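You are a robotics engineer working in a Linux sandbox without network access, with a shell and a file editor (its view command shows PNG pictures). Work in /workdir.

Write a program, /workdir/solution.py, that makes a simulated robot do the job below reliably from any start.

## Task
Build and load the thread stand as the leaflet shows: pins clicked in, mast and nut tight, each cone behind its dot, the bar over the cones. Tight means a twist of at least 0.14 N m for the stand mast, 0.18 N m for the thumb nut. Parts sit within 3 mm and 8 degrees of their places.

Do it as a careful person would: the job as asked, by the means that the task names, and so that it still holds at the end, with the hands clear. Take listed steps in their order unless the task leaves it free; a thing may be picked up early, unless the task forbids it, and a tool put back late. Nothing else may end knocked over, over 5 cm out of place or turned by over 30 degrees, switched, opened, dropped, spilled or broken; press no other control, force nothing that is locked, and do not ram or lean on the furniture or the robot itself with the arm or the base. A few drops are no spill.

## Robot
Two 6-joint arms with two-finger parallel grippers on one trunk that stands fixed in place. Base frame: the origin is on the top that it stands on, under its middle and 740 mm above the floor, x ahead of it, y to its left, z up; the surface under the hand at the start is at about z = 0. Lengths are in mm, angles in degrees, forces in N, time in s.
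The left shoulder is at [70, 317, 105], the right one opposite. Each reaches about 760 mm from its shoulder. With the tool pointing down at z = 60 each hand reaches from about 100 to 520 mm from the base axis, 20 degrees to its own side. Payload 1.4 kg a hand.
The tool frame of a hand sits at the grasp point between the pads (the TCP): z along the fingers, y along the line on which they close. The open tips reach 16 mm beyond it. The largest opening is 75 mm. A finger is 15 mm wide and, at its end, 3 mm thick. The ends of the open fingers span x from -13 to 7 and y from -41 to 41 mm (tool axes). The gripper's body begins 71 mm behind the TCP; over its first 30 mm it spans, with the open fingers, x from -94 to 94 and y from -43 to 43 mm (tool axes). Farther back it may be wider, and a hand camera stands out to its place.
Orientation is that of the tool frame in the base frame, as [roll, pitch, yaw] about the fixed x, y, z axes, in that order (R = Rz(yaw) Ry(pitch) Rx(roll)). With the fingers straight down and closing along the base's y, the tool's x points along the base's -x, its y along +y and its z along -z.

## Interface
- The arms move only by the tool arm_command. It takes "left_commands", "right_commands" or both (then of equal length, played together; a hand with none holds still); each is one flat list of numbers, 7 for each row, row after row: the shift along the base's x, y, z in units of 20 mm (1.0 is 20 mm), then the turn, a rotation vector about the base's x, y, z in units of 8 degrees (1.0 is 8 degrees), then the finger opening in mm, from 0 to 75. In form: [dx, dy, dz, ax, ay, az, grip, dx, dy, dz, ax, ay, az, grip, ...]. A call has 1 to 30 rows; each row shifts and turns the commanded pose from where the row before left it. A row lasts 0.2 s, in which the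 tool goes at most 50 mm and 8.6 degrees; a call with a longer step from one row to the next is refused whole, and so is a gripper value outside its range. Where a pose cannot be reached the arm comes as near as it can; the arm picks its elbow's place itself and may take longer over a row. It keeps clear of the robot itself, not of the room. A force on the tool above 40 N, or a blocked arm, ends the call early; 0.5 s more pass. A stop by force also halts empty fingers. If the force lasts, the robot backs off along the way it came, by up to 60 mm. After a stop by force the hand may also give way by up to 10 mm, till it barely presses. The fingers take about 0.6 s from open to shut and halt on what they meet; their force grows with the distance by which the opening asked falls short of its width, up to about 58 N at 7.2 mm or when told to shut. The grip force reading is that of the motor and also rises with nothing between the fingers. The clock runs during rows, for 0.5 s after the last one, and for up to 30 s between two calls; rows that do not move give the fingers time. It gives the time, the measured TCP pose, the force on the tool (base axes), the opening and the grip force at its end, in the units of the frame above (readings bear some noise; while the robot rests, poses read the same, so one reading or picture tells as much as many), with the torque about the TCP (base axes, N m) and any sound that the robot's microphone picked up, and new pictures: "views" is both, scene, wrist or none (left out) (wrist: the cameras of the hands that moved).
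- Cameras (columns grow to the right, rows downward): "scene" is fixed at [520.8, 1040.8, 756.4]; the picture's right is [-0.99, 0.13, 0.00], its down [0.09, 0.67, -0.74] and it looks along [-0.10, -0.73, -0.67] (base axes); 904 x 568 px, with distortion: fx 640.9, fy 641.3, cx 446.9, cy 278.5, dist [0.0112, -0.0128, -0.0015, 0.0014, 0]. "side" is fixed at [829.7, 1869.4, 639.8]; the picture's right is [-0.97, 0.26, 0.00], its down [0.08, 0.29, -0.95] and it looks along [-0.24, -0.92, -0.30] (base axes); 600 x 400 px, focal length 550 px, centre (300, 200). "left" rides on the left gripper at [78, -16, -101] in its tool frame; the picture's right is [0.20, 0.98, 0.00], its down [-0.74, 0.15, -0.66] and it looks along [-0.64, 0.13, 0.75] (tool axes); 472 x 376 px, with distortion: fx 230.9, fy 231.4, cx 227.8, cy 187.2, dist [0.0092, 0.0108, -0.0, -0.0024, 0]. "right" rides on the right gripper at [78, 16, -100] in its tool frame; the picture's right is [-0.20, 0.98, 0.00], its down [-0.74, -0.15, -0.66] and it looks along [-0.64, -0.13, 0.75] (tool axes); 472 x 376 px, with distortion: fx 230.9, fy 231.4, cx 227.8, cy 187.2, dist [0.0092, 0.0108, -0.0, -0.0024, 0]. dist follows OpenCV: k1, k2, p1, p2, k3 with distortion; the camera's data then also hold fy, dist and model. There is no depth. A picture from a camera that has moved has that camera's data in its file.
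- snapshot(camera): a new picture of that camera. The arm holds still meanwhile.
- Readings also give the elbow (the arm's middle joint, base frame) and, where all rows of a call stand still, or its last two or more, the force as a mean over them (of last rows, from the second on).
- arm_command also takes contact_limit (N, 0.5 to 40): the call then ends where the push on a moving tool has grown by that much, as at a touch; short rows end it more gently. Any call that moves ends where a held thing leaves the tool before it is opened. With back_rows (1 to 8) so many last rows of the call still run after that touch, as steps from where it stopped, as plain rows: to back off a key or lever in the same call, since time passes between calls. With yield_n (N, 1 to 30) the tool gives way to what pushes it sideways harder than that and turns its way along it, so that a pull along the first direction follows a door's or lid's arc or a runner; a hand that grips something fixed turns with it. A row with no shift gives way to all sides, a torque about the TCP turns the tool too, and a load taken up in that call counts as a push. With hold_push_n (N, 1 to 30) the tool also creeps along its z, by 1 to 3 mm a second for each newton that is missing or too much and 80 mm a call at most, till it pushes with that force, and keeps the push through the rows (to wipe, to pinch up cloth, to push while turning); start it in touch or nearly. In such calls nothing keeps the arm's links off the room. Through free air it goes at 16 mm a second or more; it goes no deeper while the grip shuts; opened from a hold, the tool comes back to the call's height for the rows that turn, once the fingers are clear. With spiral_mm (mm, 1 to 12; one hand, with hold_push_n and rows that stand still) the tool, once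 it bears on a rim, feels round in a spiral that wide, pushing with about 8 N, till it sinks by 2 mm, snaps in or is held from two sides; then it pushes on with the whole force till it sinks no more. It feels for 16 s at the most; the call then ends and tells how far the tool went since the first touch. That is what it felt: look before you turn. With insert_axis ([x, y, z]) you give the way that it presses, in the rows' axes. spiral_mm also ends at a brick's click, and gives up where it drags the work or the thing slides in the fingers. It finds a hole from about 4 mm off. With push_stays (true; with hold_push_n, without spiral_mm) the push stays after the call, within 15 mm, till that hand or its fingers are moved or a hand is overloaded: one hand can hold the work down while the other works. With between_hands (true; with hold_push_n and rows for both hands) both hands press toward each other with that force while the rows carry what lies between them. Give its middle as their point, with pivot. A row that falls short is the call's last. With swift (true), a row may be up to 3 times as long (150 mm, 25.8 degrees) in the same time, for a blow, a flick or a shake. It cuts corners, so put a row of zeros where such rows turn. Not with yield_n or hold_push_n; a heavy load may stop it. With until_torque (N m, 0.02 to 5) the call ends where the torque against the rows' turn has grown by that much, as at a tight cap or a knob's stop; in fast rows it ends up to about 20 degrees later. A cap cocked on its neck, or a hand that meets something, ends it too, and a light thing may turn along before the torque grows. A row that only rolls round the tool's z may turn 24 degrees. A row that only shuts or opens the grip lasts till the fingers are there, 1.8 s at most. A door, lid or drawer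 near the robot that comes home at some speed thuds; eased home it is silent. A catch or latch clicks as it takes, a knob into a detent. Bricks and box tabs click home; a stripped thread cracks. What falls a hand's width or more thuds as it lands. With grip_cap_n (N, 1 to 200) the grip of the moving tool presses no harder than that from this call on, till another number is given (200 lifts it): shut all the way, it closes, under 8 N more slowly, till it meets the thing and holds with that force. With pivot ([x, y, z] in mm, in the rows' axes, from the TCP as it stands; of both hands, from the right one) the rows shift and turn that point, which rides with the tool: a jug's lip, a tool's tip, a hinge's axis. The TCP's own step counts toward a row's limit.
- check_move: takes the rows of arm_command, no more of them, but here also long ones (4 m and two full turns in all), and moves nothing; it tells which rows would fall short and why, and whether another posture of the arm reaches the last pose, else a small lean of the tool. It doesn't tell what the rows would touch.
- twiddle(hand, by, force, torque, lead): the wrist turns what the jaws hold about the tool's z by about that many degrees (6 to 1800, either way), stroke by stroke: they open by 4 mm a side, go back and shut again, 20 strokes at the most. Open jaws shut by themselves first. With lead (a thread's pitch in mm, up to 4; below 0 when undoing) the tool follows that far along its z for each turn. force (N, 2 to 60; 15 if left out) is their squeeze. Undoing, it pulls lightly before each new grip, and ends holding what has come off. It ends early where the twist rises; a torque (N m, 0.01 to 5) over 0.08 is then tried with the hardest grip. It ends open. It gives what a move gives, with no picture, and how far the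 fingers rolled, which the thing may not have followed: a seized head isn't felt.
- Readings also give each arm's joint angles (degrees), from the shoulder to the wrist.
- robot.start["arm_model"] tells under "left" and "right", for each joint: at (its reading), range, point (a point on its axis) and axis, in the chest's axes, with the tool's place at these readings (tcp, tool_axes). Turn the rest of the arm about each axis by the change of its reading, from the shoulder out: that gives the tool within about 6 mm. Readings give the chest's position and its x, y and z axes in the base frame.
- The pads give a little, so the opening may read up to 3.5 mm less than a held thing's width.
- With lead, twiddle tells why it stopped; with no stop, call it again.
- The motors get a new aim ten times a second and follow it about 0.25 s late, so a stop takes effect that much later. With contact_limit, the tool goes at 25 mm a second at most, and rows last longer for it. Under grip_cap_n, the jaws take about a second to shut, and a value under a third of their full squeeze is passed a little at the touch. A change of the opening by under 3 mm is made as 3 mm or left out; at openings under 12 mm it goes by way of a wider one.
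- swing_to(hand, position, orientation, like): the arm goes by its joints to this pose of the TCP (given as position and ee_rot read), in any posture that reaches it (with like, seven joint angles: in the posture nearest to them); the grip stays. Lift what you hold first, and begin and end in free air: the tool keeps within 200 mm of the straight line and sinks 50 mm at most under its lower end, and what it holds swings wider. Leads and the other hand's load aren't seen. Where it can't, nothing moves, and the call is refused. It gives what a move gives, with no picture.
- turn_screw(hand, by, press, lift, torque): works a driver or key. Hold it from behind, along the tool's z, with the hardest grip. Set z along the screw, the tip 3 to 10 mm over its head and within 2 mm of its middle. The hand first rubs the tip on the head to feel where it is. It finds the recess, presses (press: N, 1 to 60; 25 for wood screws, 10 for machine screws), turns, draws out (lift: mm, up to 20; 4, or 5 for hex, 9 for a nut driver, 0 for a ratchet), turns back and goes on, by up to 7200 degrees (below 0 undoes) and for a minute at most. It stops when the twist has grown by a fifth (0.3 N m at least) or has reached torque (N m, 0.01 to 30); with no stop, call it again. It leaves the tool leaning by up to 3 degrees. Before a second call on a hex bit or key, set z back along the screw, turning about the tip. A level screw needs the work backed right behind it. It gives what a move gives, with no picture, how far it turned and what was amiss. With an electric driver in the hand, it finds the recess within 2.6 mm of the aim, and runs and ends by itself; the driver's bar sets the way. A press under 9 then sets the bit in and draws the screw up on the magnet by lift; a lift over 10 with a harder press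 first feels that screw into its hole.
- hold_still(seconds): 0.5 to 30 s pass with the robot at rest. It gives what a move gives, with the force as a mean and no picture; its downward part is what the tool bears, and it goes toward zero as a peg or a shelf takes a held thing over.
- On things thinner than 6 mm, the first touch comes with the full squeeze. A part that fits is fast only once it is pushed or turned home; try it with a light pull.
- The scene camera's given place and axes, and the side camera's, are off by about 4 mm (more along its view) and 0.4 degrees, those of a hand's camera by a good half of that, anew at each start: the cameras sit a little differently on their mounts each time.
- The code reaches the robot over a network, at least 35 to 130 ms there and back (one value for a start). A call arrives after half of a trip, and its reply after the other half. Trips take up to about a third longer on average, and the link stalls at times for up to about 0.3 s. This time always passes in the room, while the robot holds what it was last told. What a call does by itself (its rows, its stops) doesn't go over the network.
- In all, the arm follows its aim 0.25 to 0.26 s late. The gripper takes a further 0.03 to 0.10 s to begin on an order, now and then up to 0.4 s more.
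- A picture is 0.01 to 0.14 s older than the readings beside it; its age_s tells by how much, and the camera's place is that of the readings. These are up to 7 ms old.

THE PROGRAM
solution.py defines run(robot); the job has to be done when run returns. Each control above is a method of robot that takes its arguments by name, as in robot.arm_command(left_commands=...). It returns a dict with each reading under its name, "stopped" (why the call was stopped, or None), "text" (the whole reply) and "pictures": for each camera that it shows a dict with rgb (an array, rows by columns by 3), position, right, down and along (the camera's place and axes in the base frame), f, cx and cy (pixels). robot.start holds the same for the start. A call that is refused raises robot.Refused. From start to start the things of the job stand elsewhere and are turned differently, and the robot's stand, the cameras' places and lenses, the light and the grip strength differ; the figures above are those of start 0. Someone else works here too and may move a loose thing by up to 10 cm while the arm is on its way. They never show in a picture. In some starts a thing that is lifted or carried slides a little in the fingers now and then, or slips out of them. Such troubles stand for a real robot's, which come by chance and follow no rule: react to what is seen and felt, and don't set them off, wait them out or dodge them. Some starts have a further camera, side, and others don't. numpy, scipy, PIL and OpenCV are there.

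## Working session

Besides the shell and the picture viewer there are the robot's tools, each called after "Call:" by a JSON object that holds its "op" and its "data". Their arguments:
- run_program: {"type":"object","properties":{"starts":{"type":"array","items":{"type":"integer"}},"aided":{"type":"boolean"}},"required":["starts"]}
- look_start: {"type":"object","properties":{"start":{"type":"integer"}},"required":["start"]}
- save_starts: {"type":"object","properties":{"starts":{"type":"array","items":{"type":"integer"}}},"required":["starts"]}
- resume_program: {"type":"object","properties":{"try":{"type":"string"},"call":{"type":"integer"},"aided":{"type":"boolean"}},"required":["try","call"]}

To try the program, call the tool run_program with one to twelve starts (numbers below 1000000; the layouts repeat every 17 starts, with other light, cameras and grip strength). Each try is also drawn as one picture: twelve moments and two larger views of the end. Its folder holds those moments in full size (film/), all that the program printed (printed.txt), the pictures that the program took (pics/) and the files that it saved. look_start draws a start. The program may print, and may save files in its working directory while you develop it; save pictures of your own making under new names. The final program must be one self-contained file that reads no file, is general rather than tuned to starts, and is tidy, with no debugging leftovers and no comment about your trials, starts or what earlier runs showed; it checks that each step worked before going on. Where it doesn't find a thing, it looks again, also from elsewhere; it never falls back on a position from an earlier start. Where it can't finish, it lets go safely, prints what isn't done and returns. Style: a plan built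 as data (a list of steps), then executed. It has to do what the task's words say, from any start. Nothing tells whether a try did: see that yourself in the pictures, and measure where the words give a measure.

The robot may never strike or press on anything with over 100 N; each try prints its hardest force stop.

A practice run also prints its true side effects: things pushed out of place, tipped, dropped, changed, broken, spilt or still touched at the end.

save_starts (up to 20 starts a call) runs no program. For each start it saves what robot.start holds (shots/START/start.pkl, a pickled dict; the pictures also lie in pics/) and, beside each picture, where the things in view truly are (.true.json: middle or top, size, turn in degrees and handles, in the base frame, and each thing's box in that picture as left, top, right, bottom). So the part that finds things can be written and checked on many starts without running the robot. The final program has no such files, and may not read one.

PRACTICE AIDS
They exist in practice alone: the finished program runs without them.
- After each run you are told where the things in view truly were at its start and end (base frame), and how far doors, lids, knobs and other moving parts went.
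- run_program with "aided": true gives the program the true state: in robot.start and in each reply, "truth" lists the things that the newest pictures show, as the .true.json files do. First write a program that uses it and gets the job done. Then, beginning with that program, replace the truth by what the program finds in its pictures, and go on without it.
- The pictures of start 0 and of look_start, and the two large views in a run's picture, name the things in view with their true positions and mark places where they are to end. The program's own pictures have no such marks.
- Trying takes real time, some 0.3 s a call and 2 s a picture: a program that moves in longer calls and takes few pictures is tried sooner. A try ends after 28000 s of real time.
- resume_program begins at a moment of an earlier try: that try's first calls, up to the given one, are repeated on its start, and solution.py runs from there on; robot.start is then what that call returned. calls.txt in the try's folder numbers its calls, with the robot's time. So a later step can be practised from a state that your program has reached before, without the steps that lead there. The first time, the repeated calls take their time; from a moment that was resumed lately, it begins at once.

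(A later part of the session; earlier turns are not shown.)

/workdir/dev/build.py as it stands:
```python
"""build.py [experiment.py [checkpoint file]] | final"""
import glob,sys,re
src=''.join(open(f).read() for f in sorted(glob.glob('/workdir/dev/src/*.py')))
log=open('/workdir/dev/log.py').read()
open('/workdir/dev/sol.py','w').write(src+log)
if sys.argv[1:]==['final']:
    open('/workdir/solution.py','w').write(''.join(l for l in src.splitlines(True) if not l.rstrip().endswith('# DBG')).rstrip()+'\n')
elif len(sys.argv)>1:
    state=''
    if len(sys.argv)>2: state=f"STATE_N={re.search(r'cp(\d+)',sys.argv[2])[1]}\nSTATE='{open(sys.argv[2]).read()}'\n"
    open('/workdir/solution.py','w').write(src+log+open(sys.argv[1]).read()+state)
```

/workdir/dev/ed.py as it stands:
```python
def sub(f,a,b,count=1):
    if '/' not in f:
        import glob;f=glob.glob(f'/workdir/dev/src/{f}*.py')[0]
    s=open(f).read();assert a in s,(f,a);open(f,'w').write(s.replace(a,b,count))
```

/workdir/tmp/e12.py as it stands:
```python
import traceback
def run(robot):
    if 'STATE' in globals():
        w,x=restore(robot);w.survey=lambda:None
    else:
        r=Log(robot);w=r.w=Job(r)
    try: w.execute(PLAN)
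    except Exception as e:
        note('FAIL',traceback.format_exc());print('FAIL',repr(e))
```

```bash
cd /workdir; cat dev/src/40_vision.py dev/src/45_find.py | grep -v '# DBG'
```

```text
# ---------------------------------------------------------------- seeing

WOOD = np.array([128.0, 95.0, 65.0])
HUES = [("wood", 0.28, -0.35), ("wood", 0.19, -0.2), ("grey", 0, 0), ("grey", 0.07, -0.17),
        ("mint", -0.22, -0.06), ("yellow", 0.15, -1.2), ("green", -0.8, -0.7), ("red", 1.3, 0),
        ("blue", -0.5, 0.6), ("blue", -0.25, 0.4), ("pink", 0.65, 0.22)]
HAND_SHADOW = 165.0  # this near to a hand's camera, white things may look darker than their ground
TONES = ["wood", "grey", "white", "dark", "mint", "pink", *THREAD_COLOURS]


def camera_pose(picture):
    u, _, vt = np.linalg.svd(np.array([picture[k] for k in ("right", "down", "along")], float).T)
    return pose(picture["position"], u @ vt)


class View:
    """A picture, with the frame of its camera and what blocks its sight."""

    def __init__(self, picture, camera, balls):
        self.camera, self.balls = camera, balls
        self.focal = np.array([picture["f"], picture.get("fy", picture["f"])])
        self.centre = np.array([picture["cx"], picture["cy"]])
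        self.lens = np.array(picture.get("dist", np.zeros(5)), float)
        self.image = cv2.GaussianBlur(picture["rgb"].astype(np.float32), (0, 0), 0.7)
        self.size = np.array(self.image.shape[1::-1])
        self.covered = np.zeros(self.image.shape[:2], np.uint8)
        self.labels, self.maps, self.support = None, {}, {}

    def pose(self):
        return self.camera.pose()

    def pixels(self, local):
        depth = np.maximum(local[..., 2], 1.0)
        x, y = local[..., 0] / depth, local[..., 1] / depth
        r2 = np.minimum(x * x + y * y, 4)
        k1, k2, p1, p2, k3 = self.lens
        grow = 1 + r2 * (k1 + r2 * (k2 + r2 * k3)) + 2 * (p1 * y + p2 * x)
        return np.stack([x * grow + p2 * r2, y * grow + p1 * r2], -1) * self.focal + self.centre

    def project(self, points):
        return self.pixels(carry(inv(self.pose()), points))

    def silhouette(self, pieces):
        """The mask of the convex hulls of sets of points, with a rim."""
        mask, to_local = np.zeros(self.image.shape[:2], np.uint8), inv(self.pose())
        for piece in pieces:
            local = carry(to_local, piece)
            if (local[:, 2] > 1).any():
                corners = self.pixels(local).clip(-3000, 3000).round().astype(np.int32)
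                cv2.fillConvexPoly(mask, cv2.convexHull(corners), 1)
        return cv2.dilate(mask, np.ones((7, 7), np.uint8))

    def lookup(self, array, uv):
        u, v = np.moveaxis(np.clip(uv + 0.5, 0, self.size - 1).astype(int), -1, 0)
        return array[v, u]

    def inside(self, uv):
        return ((uv > 3) & (uv < self.size - 4)).all(-1)

    def behind_robot(self, points):
        eye = self.pose()[:3, 3]
        centres, rays = self.balls[:, :3] - eye, unit(points - eye)
        along = rays @ centres.T
        miss = (centres ** 2).sum(1) - along ** 2
        return ((miss < self.balls[:, 3] ** 2) & (along > 0)
                & (along < norm(points - eye)[:, None])).any(1)

    def hidden(self, things=()):
        """The mask of all that the robot and the given things hide."""
        mask = self.covered | self.silhouette(carry(thing.pose(), piece) for thing in things
                                              for piece in thing.shape.hulls)
        local = carry(inv(self.pose()), self.balls[:, :3])
        for uv, depth, radius in zip(self.pixels(local), local[:, 2], self.balls[:, 3]):
            if depth > 2 * radius:
                cv2.circle(mask, uv.clip(-4000, 4000).astype(int).tolist(),
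                           int(self.focal[0] * (radius + 3) / depth), 1, -1)
        return mask

    def shows(self, points):
        """Which points lie in the picture, well clear of the robot."""
        uv = self.project(points)
        return self.inside(uv) & (self.lookup(cv2.dilate(self.hidden(), np.ones((31, 31))), uv) == 0)

    def balance(self, gain):
        """Bring the table's wood to its usual colour; returns the gain, for views without wood."""
        x, y = np.meshgrid(np.arange(100, 620, 8.0), np.arange(-500, 500, 8.0))
        uv = self.project(np.c_[x.ravel(), y.ravel(), 0 * x.ravel()])
        r, g, b = colours = self.lookup(self.image, uv[self.inside(uv)]).T
        wood = (r > 1.14 * g) & (r < 1.8 * g) & (g > 1.14 * b) & (g < 2.2 * b)
        if wood.sum() > 150:
            gain = WOOD / np.median(colours[:, wood], 1)
        self.image *= gain.astype(np.float32)
        return gain

    def tones(self):
        """Each pixel's index in TONES."""
        if self.labels is None:
            r, g, b = np.moveaxis(np.log(self.image + 8), -1, 0)
            nearest = np.argmin([(r - g - x) ** 2 + (b - g - y) ** 2 for _, x, y in HUES], 0)
            self.labels = np.array([TONES.index(hue[0]) for hue in HUES], np.int8)[nearest]
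            level, grey = self.image.max(2), self.labels == TONES.index("grey")
            self.labels[grey & (level > 125)] = TONES.index("white")
            self.labels[grey & (level < 85) | (level < 35)] = TONES.index("dark")
        return self.labels

    def wood_edges(self):
        """How much of an edge there is at each pixel, away from the coloured and white things."""
        if "edges" not in self.maps:
            level = np.log(self.image.mean(2) + 8)
            slope = np.hypot(cv2.Sobel(level, -1, 1, 0), cv2.Sobel(level, -1, 0, 1))
            gaudy = ~np.isin(self.tones(), [TONES.index(t) for t in ("wood", "grey", "dark")])
            gaudy = cv2.morphologyEx(gaudy.astype(np.uint8), cv2.MORPH_OPEN, np.ones((4, 4)))
            slope[cv2.dilate(gaudy, np.ones((7, 7))) > 0] = 0.1
            self.maps["edges"] = cv2.GaussianBlur(slope.clip(0, 0.5), (0, 0), 1)
        return self.maps["edges"]


def strength(difference, contrast):
    """How well colour steps from outside to inside an edge agree with its tone."""
    signed = (difference * contrast).sum(-1)
    return np.where(contrast.any(-1), signed, norm(difference) * 0.8)


class Edges:
    """The outline points of a group of things that a view shows."""

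    def __init__(self, view, group, others):
        self.view, self.group = view, group
        eye = view.pose()[:3, 3]
        rows, owner = [], []
        for k, thing in enumerate(group):
            T = thing.pose()
            local_eye = carry(inv(T), eye)
            found = thing.outline(local_eye, 4 * max(norm(local_eye), 110) / view.focal[0])
            if thing.shape:
                near = found[:, :3] + 1.2 * unit(found[:, 6:9])
                far = near + 60 * unit(near - local_eye)
                found = found[(found[:, 12] == 0) | ~thing.shape.blocks(near, far)
                              | ~found[:, 9:12].any(1)]
            points = carry(T, found[:, :3])
            uv = view.project(points)
            keep = view.inside(uv) & ((points - eye) @ view.pose()[:3, 2] > 20)
            if thing.shape:
                keep &= (view.lookup(view.covered, uv) == 0) & ~view.behind_robot(points)
            rows.append(np.c_[found, points, found[:, 3:6] @ T[:3, :3].T,
                              found[:, 6:9] @ T[:3, :3].T][keep])
            owner += [k] * keep.sum()
        rows, owner = np.vstack(rows), np.array(owner, int)
        for thing in others:
            if len(rows):
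                to_local = inv(thing.pose())
                free = ~thing.shape.blocks(carry(to_local, rows[:, 13:16]), carry(to_local, eye))
                rows, owner = rows[free], owner[free]
        self.local, self.contrast, self.owner = rows[:, :3], rows[:, 9:12], owner
        self.on_rim = rows[:, 12] == 0
        points = rows[:, 13:16]
        self.contrast[(self.contrast > 0).all(1) & (norm(points - eye) < HAND_SHADOW)] = 0
        uv = view.project(points)
        self.normal = unit(view.project(points + 0.1 * rows[:, 16:19]) - uv)[:, ::-1] * [1, -1]
        outward = view.project(points + 0.1 * rows[:, 19:22]) - uv
        self.normal *= np.where((outward * self.normal).sum(1) < 0, -1, 1)[:, None]

    def __len__(self):
        return len(self.owner)

    def points(self):
        poses = np.array([thing.pose() for thing in self.group])[self.owner]
        return np.einsum("nij,nj->ni", poses[:, :3, :3], self.local) + poses[:, :3, 3]

    def slopes(self):
        """How each point's pixel moves with each error of the belief."""
        view, points = self.view, self.points()
        T = view.pose()
        local = carry(inv(T), points)
        by_point = (T[:3, :2].T - (local[:, :2] / local[:, 2:])[:, :, None] * T[:3, 2]) \
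            * (view.focal / local[:, 2:])[:, :, None]
        by_twist = np.concatenate([by_point, np.cross(points[:, None], by_point)], 2)
        own = view.camera.twists()
        out = np.zeros((len(self), 2, own.shape[1]))
        for k, thing in enumerate(self.group):
            out[self.owner == k] = by_twist[self.owner == k] @ (thing.twists() - own)
        return out

    def agreement(self, uv, width, pick=slice(None)):
        """The share of the points that lie on a fitting colour step, for trial sets of pixels."""
        step = width * self.normal[pick]
        difference = (self.view.lookup(self.view.image, uv - step)
                      - self.view.lookup(self.view.image, uv + step))
        return np.clip(strength(difference, self.contrast[pick]) / 45, -0.3, 1).mean(-1)

    def search(self, reach):
        """The picture's edge next to each point: its pixel, its offset and a weight."""
        uv = self.view.project(self.points())
        s = np.arange(-reach - 1, reach + 1.01, 0.5)
        line = (uv[:, None] + s[:, None] * self.normal[:, None]).astype(np.float32)
        colours = cv2.remap(self.view.image, line, None, cv2.INTER_CUBIC,
                            borderMode=cv2.BORDER_REPLICATE)
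        g = strength(colours[:, :-2] - colours[:, 2:], self.contrast[:, None])
        peak = (g[:, 1:-1] >= g[:, 2:]) & (g[:, 1:-1] > g[:, :-2]) & (g[:, 1:-1] > 2.5)
        merit = peak * np.sqrt(g[:, 1:-1].clip(0)) * np.exp(-(s[2:-2] / reach) ** 2)
        best, row = merit.argmax(1), np.arange(len(uv))
        a, b, c = (g[row, best + k] for k in range(3))
        offset = s[best + 2] + np.clip(0.25 * (a - c) / np.minimum(a - 2 * b + c, -1e-6), -0.3, 0.3)
        weight = np.clip(b / 12, 0, 1) * (merit.max(1) > 0)
        return uv + offset[:, None] * self.normal, offset, weight

    def support(self):
        """For each thing of the group: its number of points, and the share that lie on edges. The
        sides of a slab would fit anywhere along it, so its holes have to fit as well."""
        if not len(self):
            return [(0, 0.0)] * len(self.group)
        _, offset, weight = self.search(2)
        good = (np.abs(offset) < 1.1) & (weight > 0.3)
        out = []
        for k, thing in enumerate(self.group):
            own, holes = good[self.owner == k], good[(self.owner == k) & self.on_rim]
            share = own.sum() / max(len(own), 1)
            if len(holes) >= 20 and thing.shape and thing.shape.slabs:
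                share = min(share, holes.mean() * 1.5)
            out.append((len(own), share))
        return out


def overall(support):
    """The number of points and the share of them on edges, over several things."""
    count = sum(n for n, _ in support)
    return count, sum(n * share for n, share in support) / max(count, 1)


def rough_fit(edges, cov, limit):
    """Try the errors that move the outline most on a grid; returns the best, and the grid's step."""
    pick = slice(None, None, max(1, len(edges) // 200))
    slopes = edges.slopes()[pick]
    values, vectors = np.linalg.eigh(cov)
    root = vectors * np.sqrt(values.clip(0))
    across = np.einsum("nk,nkj->nj", edges.normal[pick], slopes) @ root
    values, vectors = np.linalg.eigh(across.T @ across / len(across))
    sizes, modes = np.sqrt(values[:-5:-1].clip(1e-9)), root @ vectors[:, :-5:-1]
    reach, step = np.minimum(3 * sizes, limit), 1.2
    while np.prod(2 * (reach / step).astype(int) + 1) > 4000:
        step *= 1.15
    grid = np.array(list(itertools.product(*(np.arange(-n, n + 1) for n in
                                             (reach / step).astype(int))))) * step / sizes
    uv = edges.view.project(edges.points()[pick]) + np.einsum("nkj,hj->hnk", slopes @ modes, grid)
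    merit = edges.agreement(uv, 0.6 + 0.8 * step, pick) - 0.008 * (grid ** 2).sum(1)
    return modes @ grid[merit.argmax()], step


def fit(belief, view, group, others, needed=0.5, leeway=1000.0):
    """Update the belief from the group's outline in a view, if enough of it lies on edges.
    The outline is sought within leeway mm. Returns each thing's number of visible outline points and
    the share of them on edges."""
    edges = Edges(view, group, others)
    if len(edges) < 15:
        return [(0, 0.0)] * len(group)
    saved, cov = belief.save(), belief.cov
    total, step = np.zeros(len(cov)), np.inf
    limit = leeway * view.focal[0] / np.median(norm(edges.points() - view.pose()[:3, 3]))
    for _ in range(3):
        if step > 2 and len(edges) >= 15:
            change, step = rough_fit(edges, cov, min(limit, 2.5 * step))
            belief.nudge(change)
            total += change
            edges = Edges(view, group, others)
    for k, reach in enumerate((5, 4, 3, 2.5, 2, 1.5)):
        if len(edges) < 15:
            belief.restore(saved)
            return [(0, 0.0)] * len(group)
        target, _, weight = edges.search(reach)
        H = np.einsum("nk,nkj->nj", edges.normal, edges.slopes())
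        miss = ((target - view.project(edges.points())) * edges.normal).sum(1)
        change = np.zeros(len(cov))
        for _ in range(3):
            weighted = H.T * weight / (1 + ((miss - H @ change) / (0.3 * reach)) ** 2)
            gain = cov @ np.linalg.inv(np.eye(len(cov)) + weighted @ H @ cov)
            change = gain @ (weighted @ (miss + H @ total)) - total
        belief.nudge(change)
        total += change
        if k in (1, 3):
            edges = Edges(view, group, others)
    support = edges.support()
    if overall(support)[1] < needed:
        belief.restore(saved)
    else:
        belief.cov = (gain + gain.T) / 2
    return support


# ---------------------------------------------------------------- finding things anew

CELL = 4.0
MAP_X, MAP_Y = np.meshgrid(np.arange(-80, 880, CELL), np.arange(-760, 760, CELL), indexing="ij")
# A thing's tone, level cuts through it, and a rim round it that shows the bare table; cuts and rim
# are given as (z, half width, half length or 0 if round).
CUTS = {"plate": ("mint", [(12, 56, 168)], (0, 70, 183)),
        "bar": ("white", [(8, 8, 146)], (0, 20, 160)),
        "cone": (None, [(15, 22, 0), (50, 20, 0), (85, 17, 0)], (0, 36, 0)),
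        "holder": ("white", [(2, 25, 0), (20, 13, 0), (37, 11, 0)], (0, 36, 0)),
        "cushion": ("pink", [(25, 11, 0)], (0, 28, 0)),
        "nut": ("dark", [(6, 10, 0), (15, 10, 0)], (0, 24, 0)),
        "collar": ("dark", [(138, 8, 0), (150, 8, 0)], (144, 30, 0)),
        "fallen cone": (None, [(24, 17, 42)], (24, 34, 55)),
        "fallen pin": ("white", [(7, 4, 37)], (0, 12, 41)),
        "fallen mast": ("white", [(10, 5, 80)], (0, 16, 90))}


def stencil(half_width, half_length, yaw, rim=False):
    """Weights that average a map over a disc or a turned rectangle, or one side of its rim."""
    reach = int(np.hypot(half_width, half_length) / CELL) + 3
    x, y = CELL * np.mgrid[-reach:reach + 1, -reach:reach + 1]
    c, s, _ = towards(yaw)
    across, along = c * x + s * y, c * y - s * x
    depth = (np.maximum(np.abs(across) - half_width, np.abs(along) - half_length)
             if half_length else np.hypot(x, y) - half_width)
    weights = (np.abs(depth - CELL) <= CELL) & (across > 0) if rim else depth <= 0
    return weights.astype(np.float32) / weights.sum()


class Search:
    """What some views show where the things that are known leave them free."""

    def __init__(self, views, known):
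        self.views = [(view, np.where(view.hidden(known), -1, view.tones())) for view in views]

    def evidence(self, z, values, otherwise):
        """The mean worth of the tones that the views show at each cell of a level plane."""
        table = np.array([values.get(tone, otherwise) for tone in TONES] + [0], np.float32)
        total, count = 0, 0.3
        for view, tones in self.views:
            if z not in view.maps:
                local = carry(inv(view.pose()), np.stack([MAP_X, MAP_Y, 0 * MAP_X + z], -1))
                uv = view.pixels(local)
                index = view.lookup(np.arange(tones.size).reshape(tones.shape), uv)
                view.maps[z] = np.where(view.inside(uv) & (local[..., 2] > 30), index, -1)
            shown = np.append(tones, -1)[view.maps[z]]
            total, count = total + table[shown], count + (shown >= 0)
        return (total / count).astype(np.float32)

    def places(self, kind, colour=None, count=8):
        """The poses on the table at which the views' tones best suit a thing."""
        if kind not in CUTS:
            return []
        tone, cuts, rim = CUTS[kind]
        tone = tone or colour
        worth = {tone: 1, "wood": -1, "grey": 0.7 if tone == "white" else 0.2}
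        layers = [self.evidence(z, worth, -0.2) for z, *_ in cuts]
        ground = self.evidence(rim[0], {tone: -1, "wood": 1}, 1 if rim[0] else -0.2)
        best, best_yaw = np.full(MAP_X.shape, -9.0), np.zeros(MAP_X.shape)
        for yaw in range(0, 180, 3) if rim[2] else [0]:
            inner = np.mean([cv2.filter2D(layer, -1, stencil(*cut[1:], yaw))
                             for layer, cut in zip(layers, cuts)], 0)
            sides = [cv2.filter2D(ground, -1, stencil(*rim[1:], yaw + turn, True))
                     for turn in range(0, 360, 180 if rim[2] else 90)]
            outer = np.min(sides, 0) + np.mean(sides, 0)
            merit = np.where((inner > 0.1) & (MAP_X > -20), inner + 0.4 * outer, -9)
            best_yaw[merit > best] = yaw
            best = np.maximum(best, merit)
        found = []
        while len(found) < count and best.max() > 0.15:
            k = np.unravel_index(best.argmax(), best.shape)
            found.append(pose((MAP_X[k], MAP_Y[k], 0), yaw=best_yaw[k]))
            best[np.hypot(MAP_X - MAP_X[k], MAP_Y - MAP_Y[k]) < 30] = -9
        return found

    def racks(self):
        """For each likely collar of the mast, the turns of the rack that suit the edges best."""
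        marks = [(x, y, z) for x in (-24.3, 24.3) for y in range(-110, 111, 20) for z in (0, 9.5)]
        marks += [(x, y, z) for x in (-5, 5) for y in RACK_PINS for z in (18, 26, 50, 65, 80, 90)]
        found = []
        for T in self.places("collar", count=4):
            poses = [T @ pose(yaw=yaw) @ pose((0, -RACK_MAST, 0)) for yaw in range(0, 360, 2)]
            points, merit = np.array([carry(P, marks) for P in poses]), 0
            for view, tones in self.views:
                uv = view.project(points)
                seen = view.inside(uv) & (view.lookup(tones, uv) >= 0)
                merit += (view.lookup(view.wood_edges(), uv) * seen).sum(1) / (seen.sum(1) + 20)
            peaks = np.flatnonzero((merit > np.roll(merit, 1)) & (merit >= np.roll(merit, -1)))
            found += [(merit[k], poses[k]) for k in peaks]
        return [T for _, T in sorted(found, key=lambda pair: -pair[0])[:6]]

    def dots(self, T):
        """The thread colour at each dot of a plate at T, and how many samples showed it."""
        votes = np.zeros((len(STATIONS), len(TONES) + 1))
        for (view, tones), x, y in itertools.product(self.views, (-4, 0, 4), (-4, 0, 4)):
            uv = view.project(carry(T, [(DOT_X + x, at + y, PLATE_TOP) for at in STATIONS]))
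            votes[range(len(STATIONS)), view.lookup(tones, uv)] += view.inside(uv)
        votes[:, TONES.index("red")] += votes[:, TONES.index("pink")]
        order = max(itertools.permutations(THREAD_COLOURS),
                    key=lambda o: sum(v[TONES.index(c)] for v, c in zip(votes, o)))
        return order, np.array([v[TONES.index(c)] for v, c in zip(votes, order)])
```

```bash
cd /workdir; python3 - <<'E'
import sys; sys.path.insert(0,'dev')
from ed import sub
sub('65','''"""The leaflet stands on its easel behind the plate."""''','''"""Look for the leaflet on its easel behind the plate; the arms keep clear of it."""''')
E
python3 dev/build.py; python3 dev/build.py tmp/e12.py; python3 dev/lint.py solution.py; cp -r dev/src bak/src_028
```

```text
undefined STATE_N 2550
undefined STATE 2550
```

Call:
{"op": "run_program", "data": {"starts": [64,65,66,67,68,69,70,71,72,74,76,85]}}

```text
start 64: the program ran to its end; ended at 1200 s after 774 calls; force stops 0; side effects: none; picture: runs/028_start64/film.png
truly, at the start (base frame, mm): cone holder middle [181.0, 242.0, 20.0], turned -132.0 degrees; overlock cone middle [461.0, -330.0, 54.0], turned -100.0 degrees; cone holder middle [183.0, -89.0, 20.0], turned -126.0 degrees; overlock cone middle [354.0, -360.0, 54.0], turned -110.0 degrees; cone holder middle [513.0, 166.0, 20.0], turned -89.0 degrees; overlock cone middle [557.0, -418.0, 54.0], turned -107.0 degrees; cone holder middle [389.0, 177.0, 20.0], turned -148.0 degrees; overlock cone middle [397.0, -460.0, 54.0], turned -91.0 degrees; guide bar middle [193.0, -311.0, 5.0], turned -92.0 degrees; pin cushion middle [406.0, 367.0, 17.0], turned 142.0 degrees; spool pin middle [287.0, 171.0, 51.0], turned -90.0 degrees; spool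 pin middle [287.0, 123.0, 51.0], turned -90.0 degrees; spool pin middle [288.0, 75.0, 51.0], turned -90.0 degrees; spool pin middle [288.0, 27.0, 51.0], turned -90.0 degrees; stand mast middle [289.0, -29.0, 103.0], turned -90.0 degrees; thumb nut middle [286.0, -222.0, 9.0], turned -71.0 degrees
truly, at the end (base frame, mm): cone holder middle [437.0, -235.0, 50.0], turned 167.0 degrees; overlock cone middle [438.0, 35.0, 88.0], turned -60.0 degrees; cone holder middle [438.0, -42.0, 50.0], turned -123.0 degrees; overlock cone middle [439.0, -42.0, 88.0], turned -20.0 degrees; cone holder middle [438.0, 36.0, 50.0], turned -110.0 degrees; overlock cone middle [438.0, -159.0, 88.0], turned -17.0 degrees; cone holder middle [439.0, -158.0, 50.0], turned -135.0 degrees; overlock cone middle [437.0, -235.0, 88.0], turned -50.0 degrees; guide bar middle [439.0, -101.0, 200.0], turned -90.0 degrees; pin cushion middle [383.0, -100.0, 33.0], turned 122.0 degrees; spool pin middle [438.0, 35.0, 57.0], turned -111.0 degrees; spool pin middle [438.0, -42.0, 57.0], turned -120.0 degrees; spool pin middle [438.0, -158.0, 57.0], turned 162.0 degrees; spool pin middle [438.0, -235.0, 57.0], turned -131.0 degrees; stand mast middle [438.0, -100.0, 123.0], turned -110.0 degrees; thumb nut middle [438.0, -100.0, 214.0], turned -126.0 degrees
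The thread stand is built and loaded.

start 65: the program ran to its end; ended at 1033 s after 683 calls; force stops 0; side effects: none; picture: runs/028_start65/film.png
truly, at the start (base frame, mm): cone holder middle [197.0, -9.0, 20.0], turned -150.0 degrees; overlock cone middle [464.0, -462.0, 54.0], turned -102.0 degrees; cone holder middle [125.0, 165.0, 20.0], turned 40.0 degrees; overlock cone middle [368.0, -452.0, 54.0], turned 109.0 degrees; cone holder middle [437.0, 69.0, 20.0], turned 134.0 degrees; overlock cone middle [438.0, -565.0, 54.0], turned -86.0 degrees; cone holder middle [609.0, 137.0, 20.0], turned 179.0 degrees; overlock cone middle [349.0, -549.0, 54.0], turned -107.0 degrees; guide bar middle [205.0, -416.0, 5.0], turned -83.0 degrees; pin cushion middle [303.0, 217.0, 17.0], turned 23.0 degrees; spool pin middle [310.0, 104.0, 51.0], turned -91.0 degrees; spool pin middle [309.0, 56.0, 51.0], turned -91.0 degrees; spool pin middle [309.0, 8.0, 51.0], turned -91.0 degrees; spool pin middle [308.0, -40.0, 51.0], turned -91.0 degrees; stand mast middle [307.0, -96.0, 103.0], turned -91.0 degrees; thumb nut middle [303.0, -249.0, 9.0], turned -70.0 degrees
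truly, at the end (base frame, mm): cone holder middle [438.0, -335.0, 50.0], turned 141.0 degrees; overlock cone middle [438.0, -66.0, 88.0], turned -51.0 degrees; cone holder middle [438.0, -258.0, 50.0], turned 10.0 degrees; overlock cone middle [437.0, -143.0, 88.0], turned -151.0 degrees; cone holder middle [438.0, -142.0, 50.0], turned 144.0 degrees; overlock cone middle [437.0, -258.0, 88.0], turned -95.0 degrees; cone holder middle [438.0, -66.0, 50.0], turned 157.0 degrees; overlock cone middle [438.0, -336.0, 88.0], turned -77.0 degrees; guide bar middle [438.0, -201.0, 200.0], turned 90.0 degrees; pin cushion middle [384.0, -201.0, 33.0], turned -37.0 degrees; spool pin middle [438.0, -335.0, 57.0], turned -151.0 degrees; spool pin middle [438.0, -142.0, 57.0], turned -100.0 degrees; spool pin middle [438.0, -65.0, 57.0], turned -131.0 degrees; spool pin middle [438.0, -258.0, 57.0], turned 169.0 degrees; stand mast middle [438.0, -200.0, 123.0], turned -121.0 degrees; thumb nut middle [438.0, -200.0, 214.0], turned -97.0 degrees
The thread stand is built and loaded.

start 66: the program ran to its end; ended at 165 s after 115 calls; force stops 0; side effects: none; picture: runs/028_start66/film.png
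truly, at the start (base frame, mm): cone holder middle [150.0, 243.0, 20.0], turned -81.0 degrees; overlock cone middle [447.0, -361.0, 54.0], turned -78.0 degrees; cone holder middle [166.0, -31.0, 20.0], turned 171.0 degrees; overlock cone middle [340.0, -352.0, 54.0], turned -113.0 degrees; cone holder middle [394.0, 182.0, 20.0], turned -151.0 degrees; overlock cone middle [457.0, -474.0, 54.0], turned -89.0 degrees; cone holder middle [507.0, 165.0, 20.0], turned 39.0 degrees; overlock cone middle [345.0, -461.0, 54.0], turned -75.0 degrees; guide bar middle [211.0, -270.0, 5.0], turned -87.0 degrees; pin cushion middle [161.0, 96.0, 17.0], turned 9.0 degrees; spool pin middle [280.0, 154.0, 51.0], turned -82.0 degrees; spool pin middle [286.0, 106.0, 51.0], turned -82.0 degrees; spool pin middle [293.0, 59.0, 51.0], turned -82.0 degrees; spool pin middle [299.0, 11.0, 51.0], turned -82.0 degrees; stand mast middle [307.0, -44.0, 103.0], turned -82.0 degrees; thumb nut middle [267.0, -218.0, 9.0], turned -114.0 degrees
truly, at the end (base frame, mm): cone holder middle [150.0, 243.0, 20.0], turned -81.0 degrees; overlock cone middle [447.0, -361.0, 54.0], turned -78.0 degrees; cone holder middle [166.0, -31.0, 20.0], turned 171.0 degrees; overlock cone middle [340.0, -352.0, 54.0], turned -113.0 degrees; cone holder middle [394.0, 182.0, 20.0], turned -151.0 degrees; overlock cone middle [457.0, -474.0, 54.0], turned -89.0 degrees; overlock cone middle [345.0, -461.0, 54.0], turned -75.0 degrees; guide bar middle [211.0, -270.0, 5.0], turned -87.0 degrees; pin cushion middle [161.0, 96.0, 17.0], turned 9.0 degrees; spool pin middle [280.0, 154.0, 51.0], turned -82.0 degrees; spool pin middle [286.0, 106.0, 51.0], turned -82.0 degrees; spool pin middle [292.0,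 59.0, 51.0], turned -82.0 degrees; spool pin middle [299.0, 11.0, 51.0], turned -82.0 degrees; stand mast middle [294.0, -58.0, 102.0], turned -82.0 degrees; thumb nut middle [267.0, -218.0, 9.0], turned -114.0 degrees; stand base middle [420.0, -100.0, 21.0], turned -90.0 degrees
Giving up: no arm can bring the mast to its place.
Not done: the mast at 0 mm along the row; the pin at 135 mm along the row; the pin at 58 mm along the row; the pin at -58 mm along the row; the pin at -135 mm along the row; the holder at 135 mm along the row; the holder at 58 mm along the row; the holder at -58 mm along the row; the holder at -135 mm along the row; the cone at 58 mm along the row; the cone at -58 mm along the row; the cone at 135 mm along the row; the cone at -135 mm along the row; the bar at 0 mm along the row; the nut at 0 mm along the row; the cushion at 0 mm along the row

start 67: the program ran to its end; ended at 1141 s after 725 calls; force stops 0; side effects: none; picture: runs/028_start67/film.png
truly, at the start (base frame, mm): cone holder middle [182.0, -38.0, 20.0], turned 74.0 degrees; overlock cone middle [487.0, -329.0, 54.0], turned -97.0 degrees; cone holder middle [514.0, 216.0, 20.0], turned -62.0 degrees; overlock cone middle [346.0, -339.0, 54.0], turned -95.0 degrees; cone holder middle [429.0, 157.0, 20.0], turned 97.0 degrees; overlock cone middle [497.0, -437.0, 54.0], turned -104.0 degrees; cone holder middle [298.0, 340.0, 20.0], turned 119.0 degrees; overlock cone middle [357.0, -463.0, 54.0], turned 176.0 degrees; guide bar middle [226.0, -300.0, 5.0], turned -69.0 degrees; pin cushion middle [629.0, 287.0, 17.0], turned -122.0 degrees; spool pin middle [263.0, 216.0, 51.0], turned -88.0 degrees; spool pin middle [265.0, 168.0, 51.0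], turned -88.0 degrees; spool pin middle [266.0, 120.0, 51.0], turned -88.0 degrees; spool pin middle [268.0, 72.0, 51.0], turned -88.0 degrees; stand mast middle [270.0, 16.0, 103.0], turned -88.0 degrees; thumb nut middle [322.0, -45.0, 9.0], turned -93.0 degrees
truly, at the end (base frame, mm): cone holder middle [438.0, -235.0, 50.0], turned 24.0 degrees; overlock cone middle [438.0, 35.0, 88.0], turned -58.0 degrees; cone holder middle [439.0, 35.0, 50.0], turned -80.0 degrees; overlock cone middle [438.0, -42.0, 88.0], turned -44.0 degrees; cone holder middle [438.0, -158.0, 50.0], turned 113.0 degrees; overlock cone middle [437.0, -158.0, 88.0], turned 1.0 degrees; cone holder middle [438.0, -42.0, 50.0], turned 36.0 degrees; overlock cone middle [439.0, -235.0, 88.0], turned -143.0 degrees; guide bar middle [438.0, -100.0, 200.0], turned 91.0 degrees; pin cushion middle [384.0, -100.0, 33.0], turned -134.0 degrees; spool pin middle [438.0, 35.0, 57.0], turned -101.0 degrees; spool pin middle [438.0, -235.0, 57.0], turned -141.0 degrees; spool pin middle [438.0, -42.0, 57.0], turned -102.0 degrees; spool pin middle [438.0, -158.0, 57.0], turned 161.0 degrees; stand mast middle [438.0, -100.0, 123.0], turned -110.0 degrees; thumb nut middle [438.0, -100.0, 214.0], turned -122.0 degrees
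The thread stand is built and loaded.

start 68: the program ran to its end; ended at 1247 s after 770 calls; force stops 0; side effects: none; picture: runs/028_start68/film.png
truly, at the start (base frame, mm): cone holder middle [445.0, 404.0, 20.0], turned -130.0 degrees; overlock cone middle [318.0, -1.0, 54.0], turned -139.0 degrees; cone holder middle [398.0, 628.0, 20.0], turned -33.0 degrees; overlock cone middle [222.0, 66.0, 54.0], turned -161.0 degrees; cone holder middle [634.0, 375.0, 20.0], turned -45.0 degrees; overlock cone middle [260.0, -102.0, 54.0], turned -154.0 degrees; cone holder middle [609.0, 518.0, 20.0], turned 154.0 degrees; overlock cone middle [128.0, 20.0, 54.0], turned -123.0 degrees; guide bar middle [126.0, 183.0, 5.0], turned -129.0 degrees; pin cushion middle [752.0, 439.0, 17.0], turned 7.0 degrees; spool pin middle [414.0, 479.0, 51.0], turned -143.0 degrees; spool pin middle [376.0, 450.0, 51.0], turned -143.0 degrees; spool pin middle [338.0, 421.0, 51.0], turned -143.0 degrees; spool pin middle [299.0, 392.0, 51.0], turned -143.0 degrees; stand mast middle [255.0, 358.0, 103.0], turned -143.0 degrees; thumb nut middle [347.0, 316.0, 9.0], turned -27.0 degrees
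truly, at the end (base frame, mm): cone holder middle [410.0, 144.0, 50.0], turned 108.0 degrees; overlock cone middle [546.0, 281.0, 88.0], turned -94.0 degrees; cone holder middle [355.0, 90.0, 50.0], turned -110.0 degrees; overlock cone middle [492.0, 226.0, 88.0], turned -177.0 degrees; cone holder middle [546.0, 280.0, 50.0], turned -60.0 degrees; overlock cone middle [409.0, 144.0, 88.0], turned -139.0 degrees; cone holder middle [492.0, 226.0, 50.0], turned 60.0 degrees; overlock cone middle [355.0, 89.0, 88.0], turned -78.0 degrees; guide bar middle [450.0, 185.0, 200.0], turned 45.0 degrees; pin cushion middle [413.0, 224.0, 33.0], turned -38.0 degrees; spool pin middle [356.0, 90.0, 57.0], turned 151.0 degrees; spool pin middle [410.0, 144.0, 57.0], turned 94.0 degrees; spool pin middle [492.0, 226.0, 57.0], turned -146.0 degrees; spool pin middle [547.0, 281.0, 57.0], turned -169.0 degrees; stand mast middle [451.0, 185.0, 123.0], turned -175.0 degrees; thumb nut middle [451.0, 185.0, 214.0], turned -82.0 degrees
The thread stand is built and loaded.

start 69: the program ran to its end; ended at 1181 s after 779 calls; force stops 0; side effects: none; picture: runs/028_start69/film.png
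truly, at the start (base frame, mm): cone holder middle [459.0, 161.0, 20.0], turned -58.0 degrees; overlock cone middle [429.0, -355.0, 54.0], turned -110.0 degrees; cone holder middle [169.0, -30.0, 20.0], turned 58.0 degrees; overlock cone middle [328.0, -342.0, 54.0], turned -10.0 degrees; cone holder middle [642.0, 208.0, 20.0], turned 44.0 degrees; overlock cone middle [526.0, -469.0, 54.0], turned -69.0 degrees; cone holder middle [149.0, 177.0, 20.0], turned -143.0 degrees; overlock cone middle [329.0, -438.0, 54.0], turned -106.0 degrees; guide bar middle [187.0, -247.0, 5.0], turned -92.0 degrees; pin cushion middle [201.0, 67.0, 17.0], turned 5.0 degrees; spool pin middle [308.0, 161.0, 51.0], turned -98.0 degrees; spool pin middle [301.0, 113.0, 51.0], turned -98.0 degrees; spool pin middle [295.0, 66.0, 51.0], turned -98.0 degrees; spool pin middle [289.0, 18.0, 51.0], turned -98.0 degrees; stand mast middle [281.0, -37.0, 103.0], turned -98.0 degrees; thumb nut middle [282.0, -126.0, 9.0], turned -72.0 degrees
truly, at the end (base frame, mm): cone holder middle [438.0, 35.0, 50.0], turned -68.0 degrees; overlock cone middle [440.0, 35.0, 88.0], turned -60.0 degrees; cone holder middle [438.0, -235.0, 50.0], turned 8.0 degrees; overlock cone middle [438.0, -41.0, 88.0], turned 41.0 degrees; cone holder middle [439.0, -42.0, 50.0], turned -20.0 degrees; overlock cone middle [438.0, -157.0, 88.0], turned 31.0 degrees; cone holder middle [438.0, -158.0, 50.0], turned 163.0 degrees; overlock cone middle [438.0, -234.0, 88.0], turned -66.0 degrees; guide bar middle [438.0, -101.0, 200.0], turned 89.0 degrees; pin cushion middle [384.0, -99.0, 33.0], turned -56.0 degrees; spool pin middle [438.0, 35.0, 57.0], turned -100.0 degrees; spool pin middle [438.0, -235.0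, 57.0], turned -141.0 degrees; spool pin middle [438.0, -42.0, 57.0], turned -100.0 degrees; stand mast middle [438.0, -100.0, 123.0], turned -120.0 degrees; thumb nut middle [438.0, -100.0, 214.0], turned -122.0 degrees; pin block middle [294.0, 62.0, 13.0], turned -97.0 degrees
The thread stand is built and loaded.

start 70: the program ran to its end; ended at 1178 s after 741 calls; force stops 0; side effects: none; picture: runs/028_start70/film.png
truly, at the start (base frame, mm): cone holder middle [163.0, 63.0, 20.0], turned 41.0 degrees; overlock cone middle [443.0, -399.0, 54.0], turned -102.0 degrees; cone holder middle [376.0, 267.0, 20.0], turned -22.0 degrees; overlock cone middle [338.0, -405.0, 54.0], turned -117.0 degrees; cone holder middle [538.0, 300.0, 20.0], turned -117.0 degrees; overlock cone middle [470.0, -503.0, 54.0], turned -56.0 degrees; cone holder middle [472.0, 124.0, 20.0], turned -67.0 degrees; overlock cone middle [379.0, -496.0, 54.0], turned -75.0 degrees; guide bar middle [253.0, -398.0, 5.0], turned -99.0 degrees; pin cushion middle [194.0, 163.0, 17.0], turned 149.0 degrees; spool pin middle [313.0, 143.0, 51.0], turned -101.0 degrees; spool pin middle [304.0, 96.0, 51.0], turned -101.0 degrees; spool pin middle [295.0, 49.0, 51.0], turned -101.0 degrees; spool pin middle [287.0, 2.0, 51.0], turned -101.0 degrees; stand mast middle [276.0, -53.0, 103.0], turned -101.0 degrees; thumb nut middle [315.0, -142.0, 9.0], turned -124.0 degrees
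truly, at the end (base frame, mm): cone holder middle [437.0, -285.0, 50.0], turned -33.0 degrees; overlock cone middle [438.0, -16.0, 88.0], turned -52.0 degrees; cone holder middle [438.0, -92.0, 50.0], turned -85.0 degrees; overlock cone middle [439.0, -92.0, 88.0], turned -7.0 degrees; cone holder middle [438.0, -15.0, 50.0], turned -157.0 degrees; overlock cone middle [439.0, -208.0, 88.0], turned 25.0 degrees; cone holder middle [439.0, -208.0, 50.0], turned -46.0 degrees; overlock cone middle [438.0, -285.0, 88.0], turned -45.0 degrees; guide bar middle [438.0, -150.0, 200.0], turned 90.0 degrees; pin cushion middle [384.0, -150.0, 33.0], turned 89.0 degrees; spool pin middle [438.0, -15.0, 57.0], turned -113.0 degrees; spool pin middle [438.0, -285.0, 57.0], turned -160.0 degrees; spool pin middle [438.0, -208.0, 57.0], turned 140.0 degrees; spool pin middle [438.0, -92.0, 57.0], turned -101.0 degrees; stand mast middle [438.0, -150.0, 123.0], turned -130.0 degrees; thumb nut middle [438.0, -150.0, 214.0], turned -178.0 degrees
The thread stand is built and loaded.

start 71: the program ran to its end; ended at 1190 s after 766 calls; force stops 0; side effects: none; picture: runs/028_start71/film.png
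truly, at the start (base frame, mm): cone holder middle [305.0, 410.0, 20.0], turned 8.0 degrees; overlock cone middle [466.0, -304.0, 54.0], turned -100.0 degrees; cone holder middle [290.0, 301.0, 20.0], turned 11.0 degrees; overlock cone middle [357.0, -273.0, 54.0], turned -92.0 degrees; cone holder middle [477.0, 321.0, 20.0], turned -105.0 degrees; overlock cone middle [515.0, -409.0, 54.0], turned -90.0 degrees; cone holder middle [486.0, 204.0, 20.0], turned 158.0 degrees; overlock cone middle [403.0, -417.0, 54.0], turned 41.0 degrees; guide bar middle [231.0, -255.0, 5.0], turned -100.0 degrees; pin cushion middle [310.0, 201.0, 17.0], turned 125.0 degrees; spool pin middle [230.0, 197.0, 51.0], turned -93.0 degrees; spool pin middle [227.0, 150.0, 51.0], turned -93.0 degrees; spool pin middle [224.0, 102.0, 51.0], turned -93.0 degrees; spool pin middle [221.0, 54.0, 51.0], turned -93.0 degrees; stand mast middle [218.0, -2.0, 103.0], turned -93.0 degrees; thumb nut middle [305.0, -99.0, 9.0], turned -102.0 degrees
truly, at the end (base frame, mm): cone holder middle [438.0, 85.0, 50.0], turned -52.0 degrees; overlock cone middle [438.0, 85.0, 88.0], turned -50.0 degrees; cone holder middle [438.0, -108.0, 50.0], turned -47.0 degrees; overlock cone middle [438.0, 9.0, 88.0], turned -72.0 degrees; cone holder middle [438.0, -186.0, 50.0], turned -155.0 degrees; overlock cone middle [438.0, -108.0, 88.0], turned 0.0 degrees; cone holder middle [438.0, 8.0, 50.0], turned 102.0 degrees; overlock cone middle [437.0, -185.0, 88.0], turned 81.0 degrees; guide bar middle [438.0, -50.0, 200.0], turned -90.0 degrees; pin cushion middle [383.0, -51.0, 33.0], turned 55.0 degrees; spool pin middle [438.0, -108.0, 57.0], turned 130.0 degrees; spool pin middle [438.0, 8.0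, 57.0], turned -109.0 degrees; stand mast middle [438.0, -50.0, 123.0], turned -130.0 degrees; thumb nut middle [438.0, -50.0, 214.0], turned -159.0 degrees; pin block middle [223.0, 98.0, 13.0], turned -93.0 degrees
The thread stand is built and loaded.

start 72: the program ran to its end; ended at 1221 s after 789 calls; force stops 0; side effects: none; picture: runs/028_start72/film.png
truly, at the start (base frame, mm): cone holder middle [141.0, -79.0, 20.0], turned 170.0 degrees; overlock cone middle [486.0, -364.0, 54.0], turned -94.0 degrees; cone holder middle [437.0, 373.0, 20.0], turned 42.0 degrees; overlock cone middle [359.0, -351.0, 54.0], turned -101.0 degrees; cone holder middle [619.0, 176.0, 20.0], turned 57.0 degrees; overlock cone middle [486.0, -487.0, 54.0], turned -73.0 degrees; cone holder middle [158.0, 258.0, 20.0], turned -123.0 degrees; overlock cone middle [393.0, -452.0, 54.0], turned -98.0 degrees; guide bar middle [250.0, -306.0, 5.0], turned -95.0 degrees; pin cushion middle [411.0, 188.0, 17.0], turned 138.0 degrees; spool pin middle [280.0, 212.0, 51.0], turned -85.0 degrees; spool pin middle [284.0, 164.0, 51.0], turned -85.0 degrees; spool pin middle [288.0, 116.0, 51.0], turned -85.0 degrees; spool pin middle [292.0, 69.0, 51.0], turned -85.0 degrees; stand mast middle [297.0, 13.0, 103.0], turned -85.0 degrees; thumb nut middle [316.0, -55.0, 9.0], turned -64.0 degrees
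truly, at the end (base frame, mm): overlock cone middle [439.0, 34.0, 88.0], turned -44.0 degrees; cone holder middle [438.0, 35.0, 50.0], turned 5.0 degrees; overlock cone middle [438.0, -42.0, 88.0], turned -11.0 degrees; cone holder middle [438.0, -43.0, 50.0], turned -4.0 degrees; overlock cone middle [438.0, -158.0, 88.0], turned 36.0 degrees; cone holder middle [437.0, -158.0, 50.0], turned 67.0 degrees; guide bar middle [438.0, -100.0, 200.0], turned -89.0 degrees; pin cushion middle [383.0, -100.0, 33.0], turned 68.0 degrees; spool pin middle [438.0, 35.0, 57.0], turned -100.0 degrees; spool pin middle [438.0, -235.0, 57.0], turned -142.0 degrees; spool pin middle [438.0, -42.0, 57.0], turned -120.0 degrees; spool pin middle [438.0, -158.0, 57.0], turned 169.0 degrees; stand mast middle [438.0, -100.0, 123.0], turned -110.0 degrees; thumb nut middle [438.0, -100.0, 214.0], turned -121.0 degrees; pin block middle [288.0, 112.0, 13.0], turned -85.0 degrees
The thread stand is built and loaded.

start 74: the program ran to its end; ended at 1264 s after 841 calls; force stops 0; side effects: none; picture: runs/028_start74/film.png
truly, at the start (base frame, mm): cone holder middle [419.0, 292.0, 20.0], turned -39.0 degrees; overlock cone middle [546.0, -251.0, 54.0], turned -72.0 degrees; cone holder middle [451.0, 402.0, 20.0], turned -113.0 degrees; overlock cone middle [344.0, -224.0, 54.0], turned -101.0 degrees; cone holder middle [518.0, 318.0, 20.0], turned 176.0 degrees; overlock cone middle [581.0, -357.0, 54.0], turned 34.0 degrees; cone holder middle [318.0, 442.0, 20.0], turned -102.0 degrees; overlock cone middle [396.0, -378.0, 54.0], turned 159.0 degrees; guide bar middle [257.0, -223.0, 5.0], turned -88.0 degrees; pin cushion middle [236.0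, 309.0, 17.0], turned -133.0 degrees; spool pin middle [149.0, 165.0, 51.0], turned -80.0 degrees; spool pin middle [157.0, 118.0, 51.0], turned -80.0 degrees; spool pin middle [166.0, 71.0, 51.0], turned -80.0 degrees; spool pin middle [175.0, 23.0, 51.0], turned -80.0 degrees; stand mast middle [185.0, -32.0, 103.0], turned -80.0 degrees; thumb nut middle [315.0, -97.0, 9.0], turned 172.0 degrees
truly, at the end (base frame, mm): cone holder middle [438.0, 58.0, 50.0], turned -111.0 degrees; overlock cone middle [438.0, 134.0, 88.0], turned -30.0 degrees; cone holder middle [438.0, -58.0, 50.0], turned -154.0 degrees; overlock cone middle [439.0, 59.0, 88.0], turned -92.0 degrees; cone holder middle [438.0, 135.0, 50.0], turned 157.0 degrees; overlock cone middle [438.0, -57.0, 88.0], turned 124.0 degrees; cone holder middle [438.0, -135.0, 50.0], turned 179.0 degrees; overlock cone middle [438.0, -136.0, 88.0], turned -171.0 degrees; guide bar middle [437.0, 1.0, 200.0], turned -90.0 degrees; pin cushion middle [383.0, 0.0, 33.0], turned 147.0 degrees; spool pin middle [438.0, -135.0, 57.0], turned -141.0 degrees; spool pin middle [438.0, 135.0, 57.0], turned -29.0 degrees; spool pin middle [438.0, 58.0, 57.0], turned -89.0 degrees; stand mast middle [438.0, 0.0, 123.0], turned -50.0 degrees; thumb nut middle [438.0, 0.0, 214.0], turned 134.0 degrees; pin block middle [166.0, 67.0, 13.0], turned -80.0 degrees
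The thread stand is built and loaded.

start 76: the program ran to its end; ended at 167 s after 106 calls; force stops 0; side effects: none; picture: runs/028_start76/film.png
truly, at the start (base frame, mm): cone holder middle [274.0, 147.0, 20.0], turned 1.0 degrees; overlock cone middle [452.0, -244.0, 54.0], turned -85.0 degrees; cone holder middle [413.0, 436.0, 20.0], turned -77.0 degrees; overlock cone middle [345.0, -233.0, 54.0], turned -91.0 degrees; cone holder middle [591.0, 161.0, 20.0], turned -176.0 degrees; overlock cone middle [480.0, -376.0, 54.0], turned -92.0 degrees; cone holder middle [334.0, 328.0, 20.0], turned -54.0 degrees; overlock cone middle [347.0, -360.0, 54.0], turned -67.0 degrees; guide bar middle [252.0, -241.0, 5.0], turned 92.0 degrees; pin cushion middle [440.0, 278.0, 17.0], turned 134.0 degrees; spool pin middle [187.0, 140.0, 51.0], turned -100.0 degrees; spool pin middle [179.0, 93.0, 51.0], turned -100.0 degrees; spool pin middle [171.0, 46.0, 51.0], turned -100.0 degrees; spool pin middle [163.0, -2.0, 51.0], turned -100.0 degrees; stand mast middle [153.0, -57.0, 103.0], turned -100.0 degrees; thumb nut middle [304.0, -27.0, 9.0], turned -80.0 degrees
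truly, at the end (base frame, mm): cone holder middle [274.0, 147.0, 20.0], turned 1.0 degrees; overlock cone middle [452.0, -244.0, 54.0], turned -85.0 degrees; cone holder middle [413.0, 436.0, 20.0], turned -77.0 degrees; overlock cone middle [345.0, -233.0, 54.0], turned -91.0 degrees; cone holder middle [591.0, 161.0, 20.0], turned -176.0 degrees; overlock cone middle [480.0, -376.0, 54.0], turned -92.0 degrees; cone holder middle [334.0, 328.0, 20.0], turned -54.0 degrees; overlock cone middle [347.0, -360.0, 54.0], turned -67.0 degrees; guide bar middle [252.0, -241.0, 5.0], turned 92.0 degrees; pin cushion middle [440.0, 278.0, 17.0], turned 134.0 degrees; spool pin middle [187.0, 141.0, 51.0], turned -100.0 degrees; spool pin middle [179.0, 93.0, 51.0], turned -100.0 degrees; spool pin middle [171.0, 46.0, 51.0], turned -100.0 degrees; spool pin middle [162.0, -1.0, 51.0], turned -100.0 degrees; stand mast middle [302.0, -51.0, 21.0], turned -85.0 degrees; thumb nut middle [304.0, -27.0, 9.0], turned -80.0 degrees
Giving up: no arm can bring the mast to its place.
Not done: the mast at 0 mm along the row; the pin at 135 mm along the row; the pin at 58 mm along the row; the pin at -58 mm along the row; the pin at -135 mm along the row; the holder at 135 mm along the row; the holder at 58 mm along the row; the holder at -58 mm along the row; the holder at -135 mm along the row; the cone at 58 mm along the row; the cone at -58 mm along the row; the cone at 135 mm along the row; the cone at -135 mm along the row; the bar at 0 mm along the row; the nut at 0 mm along the row; the cushion at 0 mm along the row

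start 85: the program ran to its end; ended at 1422 s after 872 calls; force stops 0; side effects: none; picture: runs/028_start85/film.png
truly, at the start (base frame, mm): cone holder middle [445.0, 404.0, 20.0], turned -130.0 degrees; overlock cone middle [318.0, -1.0, 54.0], turned -139.0 degrees; cone holder middle [398.0, 628.0, 20.0], turned -33.0 degrees; overlock cone middle [222.0, 66.0, 54.0], turned -161.0 degrees; cone holder middle [634.0, 375.0, 20.0], turned -45.0 degrees; overlock cone middle [260.0, -102.0, 54.0], turned -154.0 degrees; cone holder middle [609.0, 518.0, 20.0], turned 154.0 degrees; overlock cone middle [128.0, 20.0, 54.0], turned -123.0 degrees; guide bar middle [126.0, 183.0, 5.0], turned -129.0 degrees; pin cushion middle [752.0, 439.0, 17.0], turned 7.0 degrees; spool pin middle [414.0, 479.0, 51.0], turned -143.0 degrees; spool pin middle [376.0, 450.0, 51.0], turned -143.0 degrees; spool pin middle [338.0, 421.0, 51.0], turned -143.0 degrees; spool pin middle [299.0, 392.0, 51.0], turned -143.0 degrees; stand mast middle [255.0, 358.0, 103.0], turned -143.0 degrees; thumb nut middle [347.0, 316.0, 9.0], turned -27.0 degrees
truly, at the end (base frame, mm): cone holder middle [355.0, 90.0, 50.0], turned -175.0 degrees; overlock cone middle [547.0, 281.0, 88.0], turned -94.0 degrees; cone holder middle [410.0, 144.0, 50.0], turned 179.0 degrees; overlock cone middle [492.0, 226.0, 88.0], turned -176.0 degrees; cone holder middle [547.0, 280.0, 50.0], turned -58.0 degrees; overlock cone middle [411.0, 143.0, 88.0], turned -139.0 degrees; cone holder middle [492.0, 226.0, 50.0], turned 58.0 degrees; overlock cone middle [355.0, 91.0, 88.0], turned -77.0 degrees; guide bar middle [451.0, 185.0, 200.0], turned 45.0 degrees; pin cushion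 middle [414.0, 223.0, 33.0], turned -49.0 degrees; spool pin middle [356.0, 90.0, 57.0], turned 151.0 degrees; spool pin middle [410.0, 144.0, 57.0], turned 95.0 degrees; spool pin middle [492.0, 226.0, 57.0], turned -146.0 degrees; spool pin middle [547.0, 281.0, 57.0], turned -167.0 degrees; stand mast middle [451.0, 185.0, 123.0], turned -175.0 degrees; thumb nut middle [451.0, 185.0, 214.0], turned -113.0 degrees
The thread stand is built and loaded.
```

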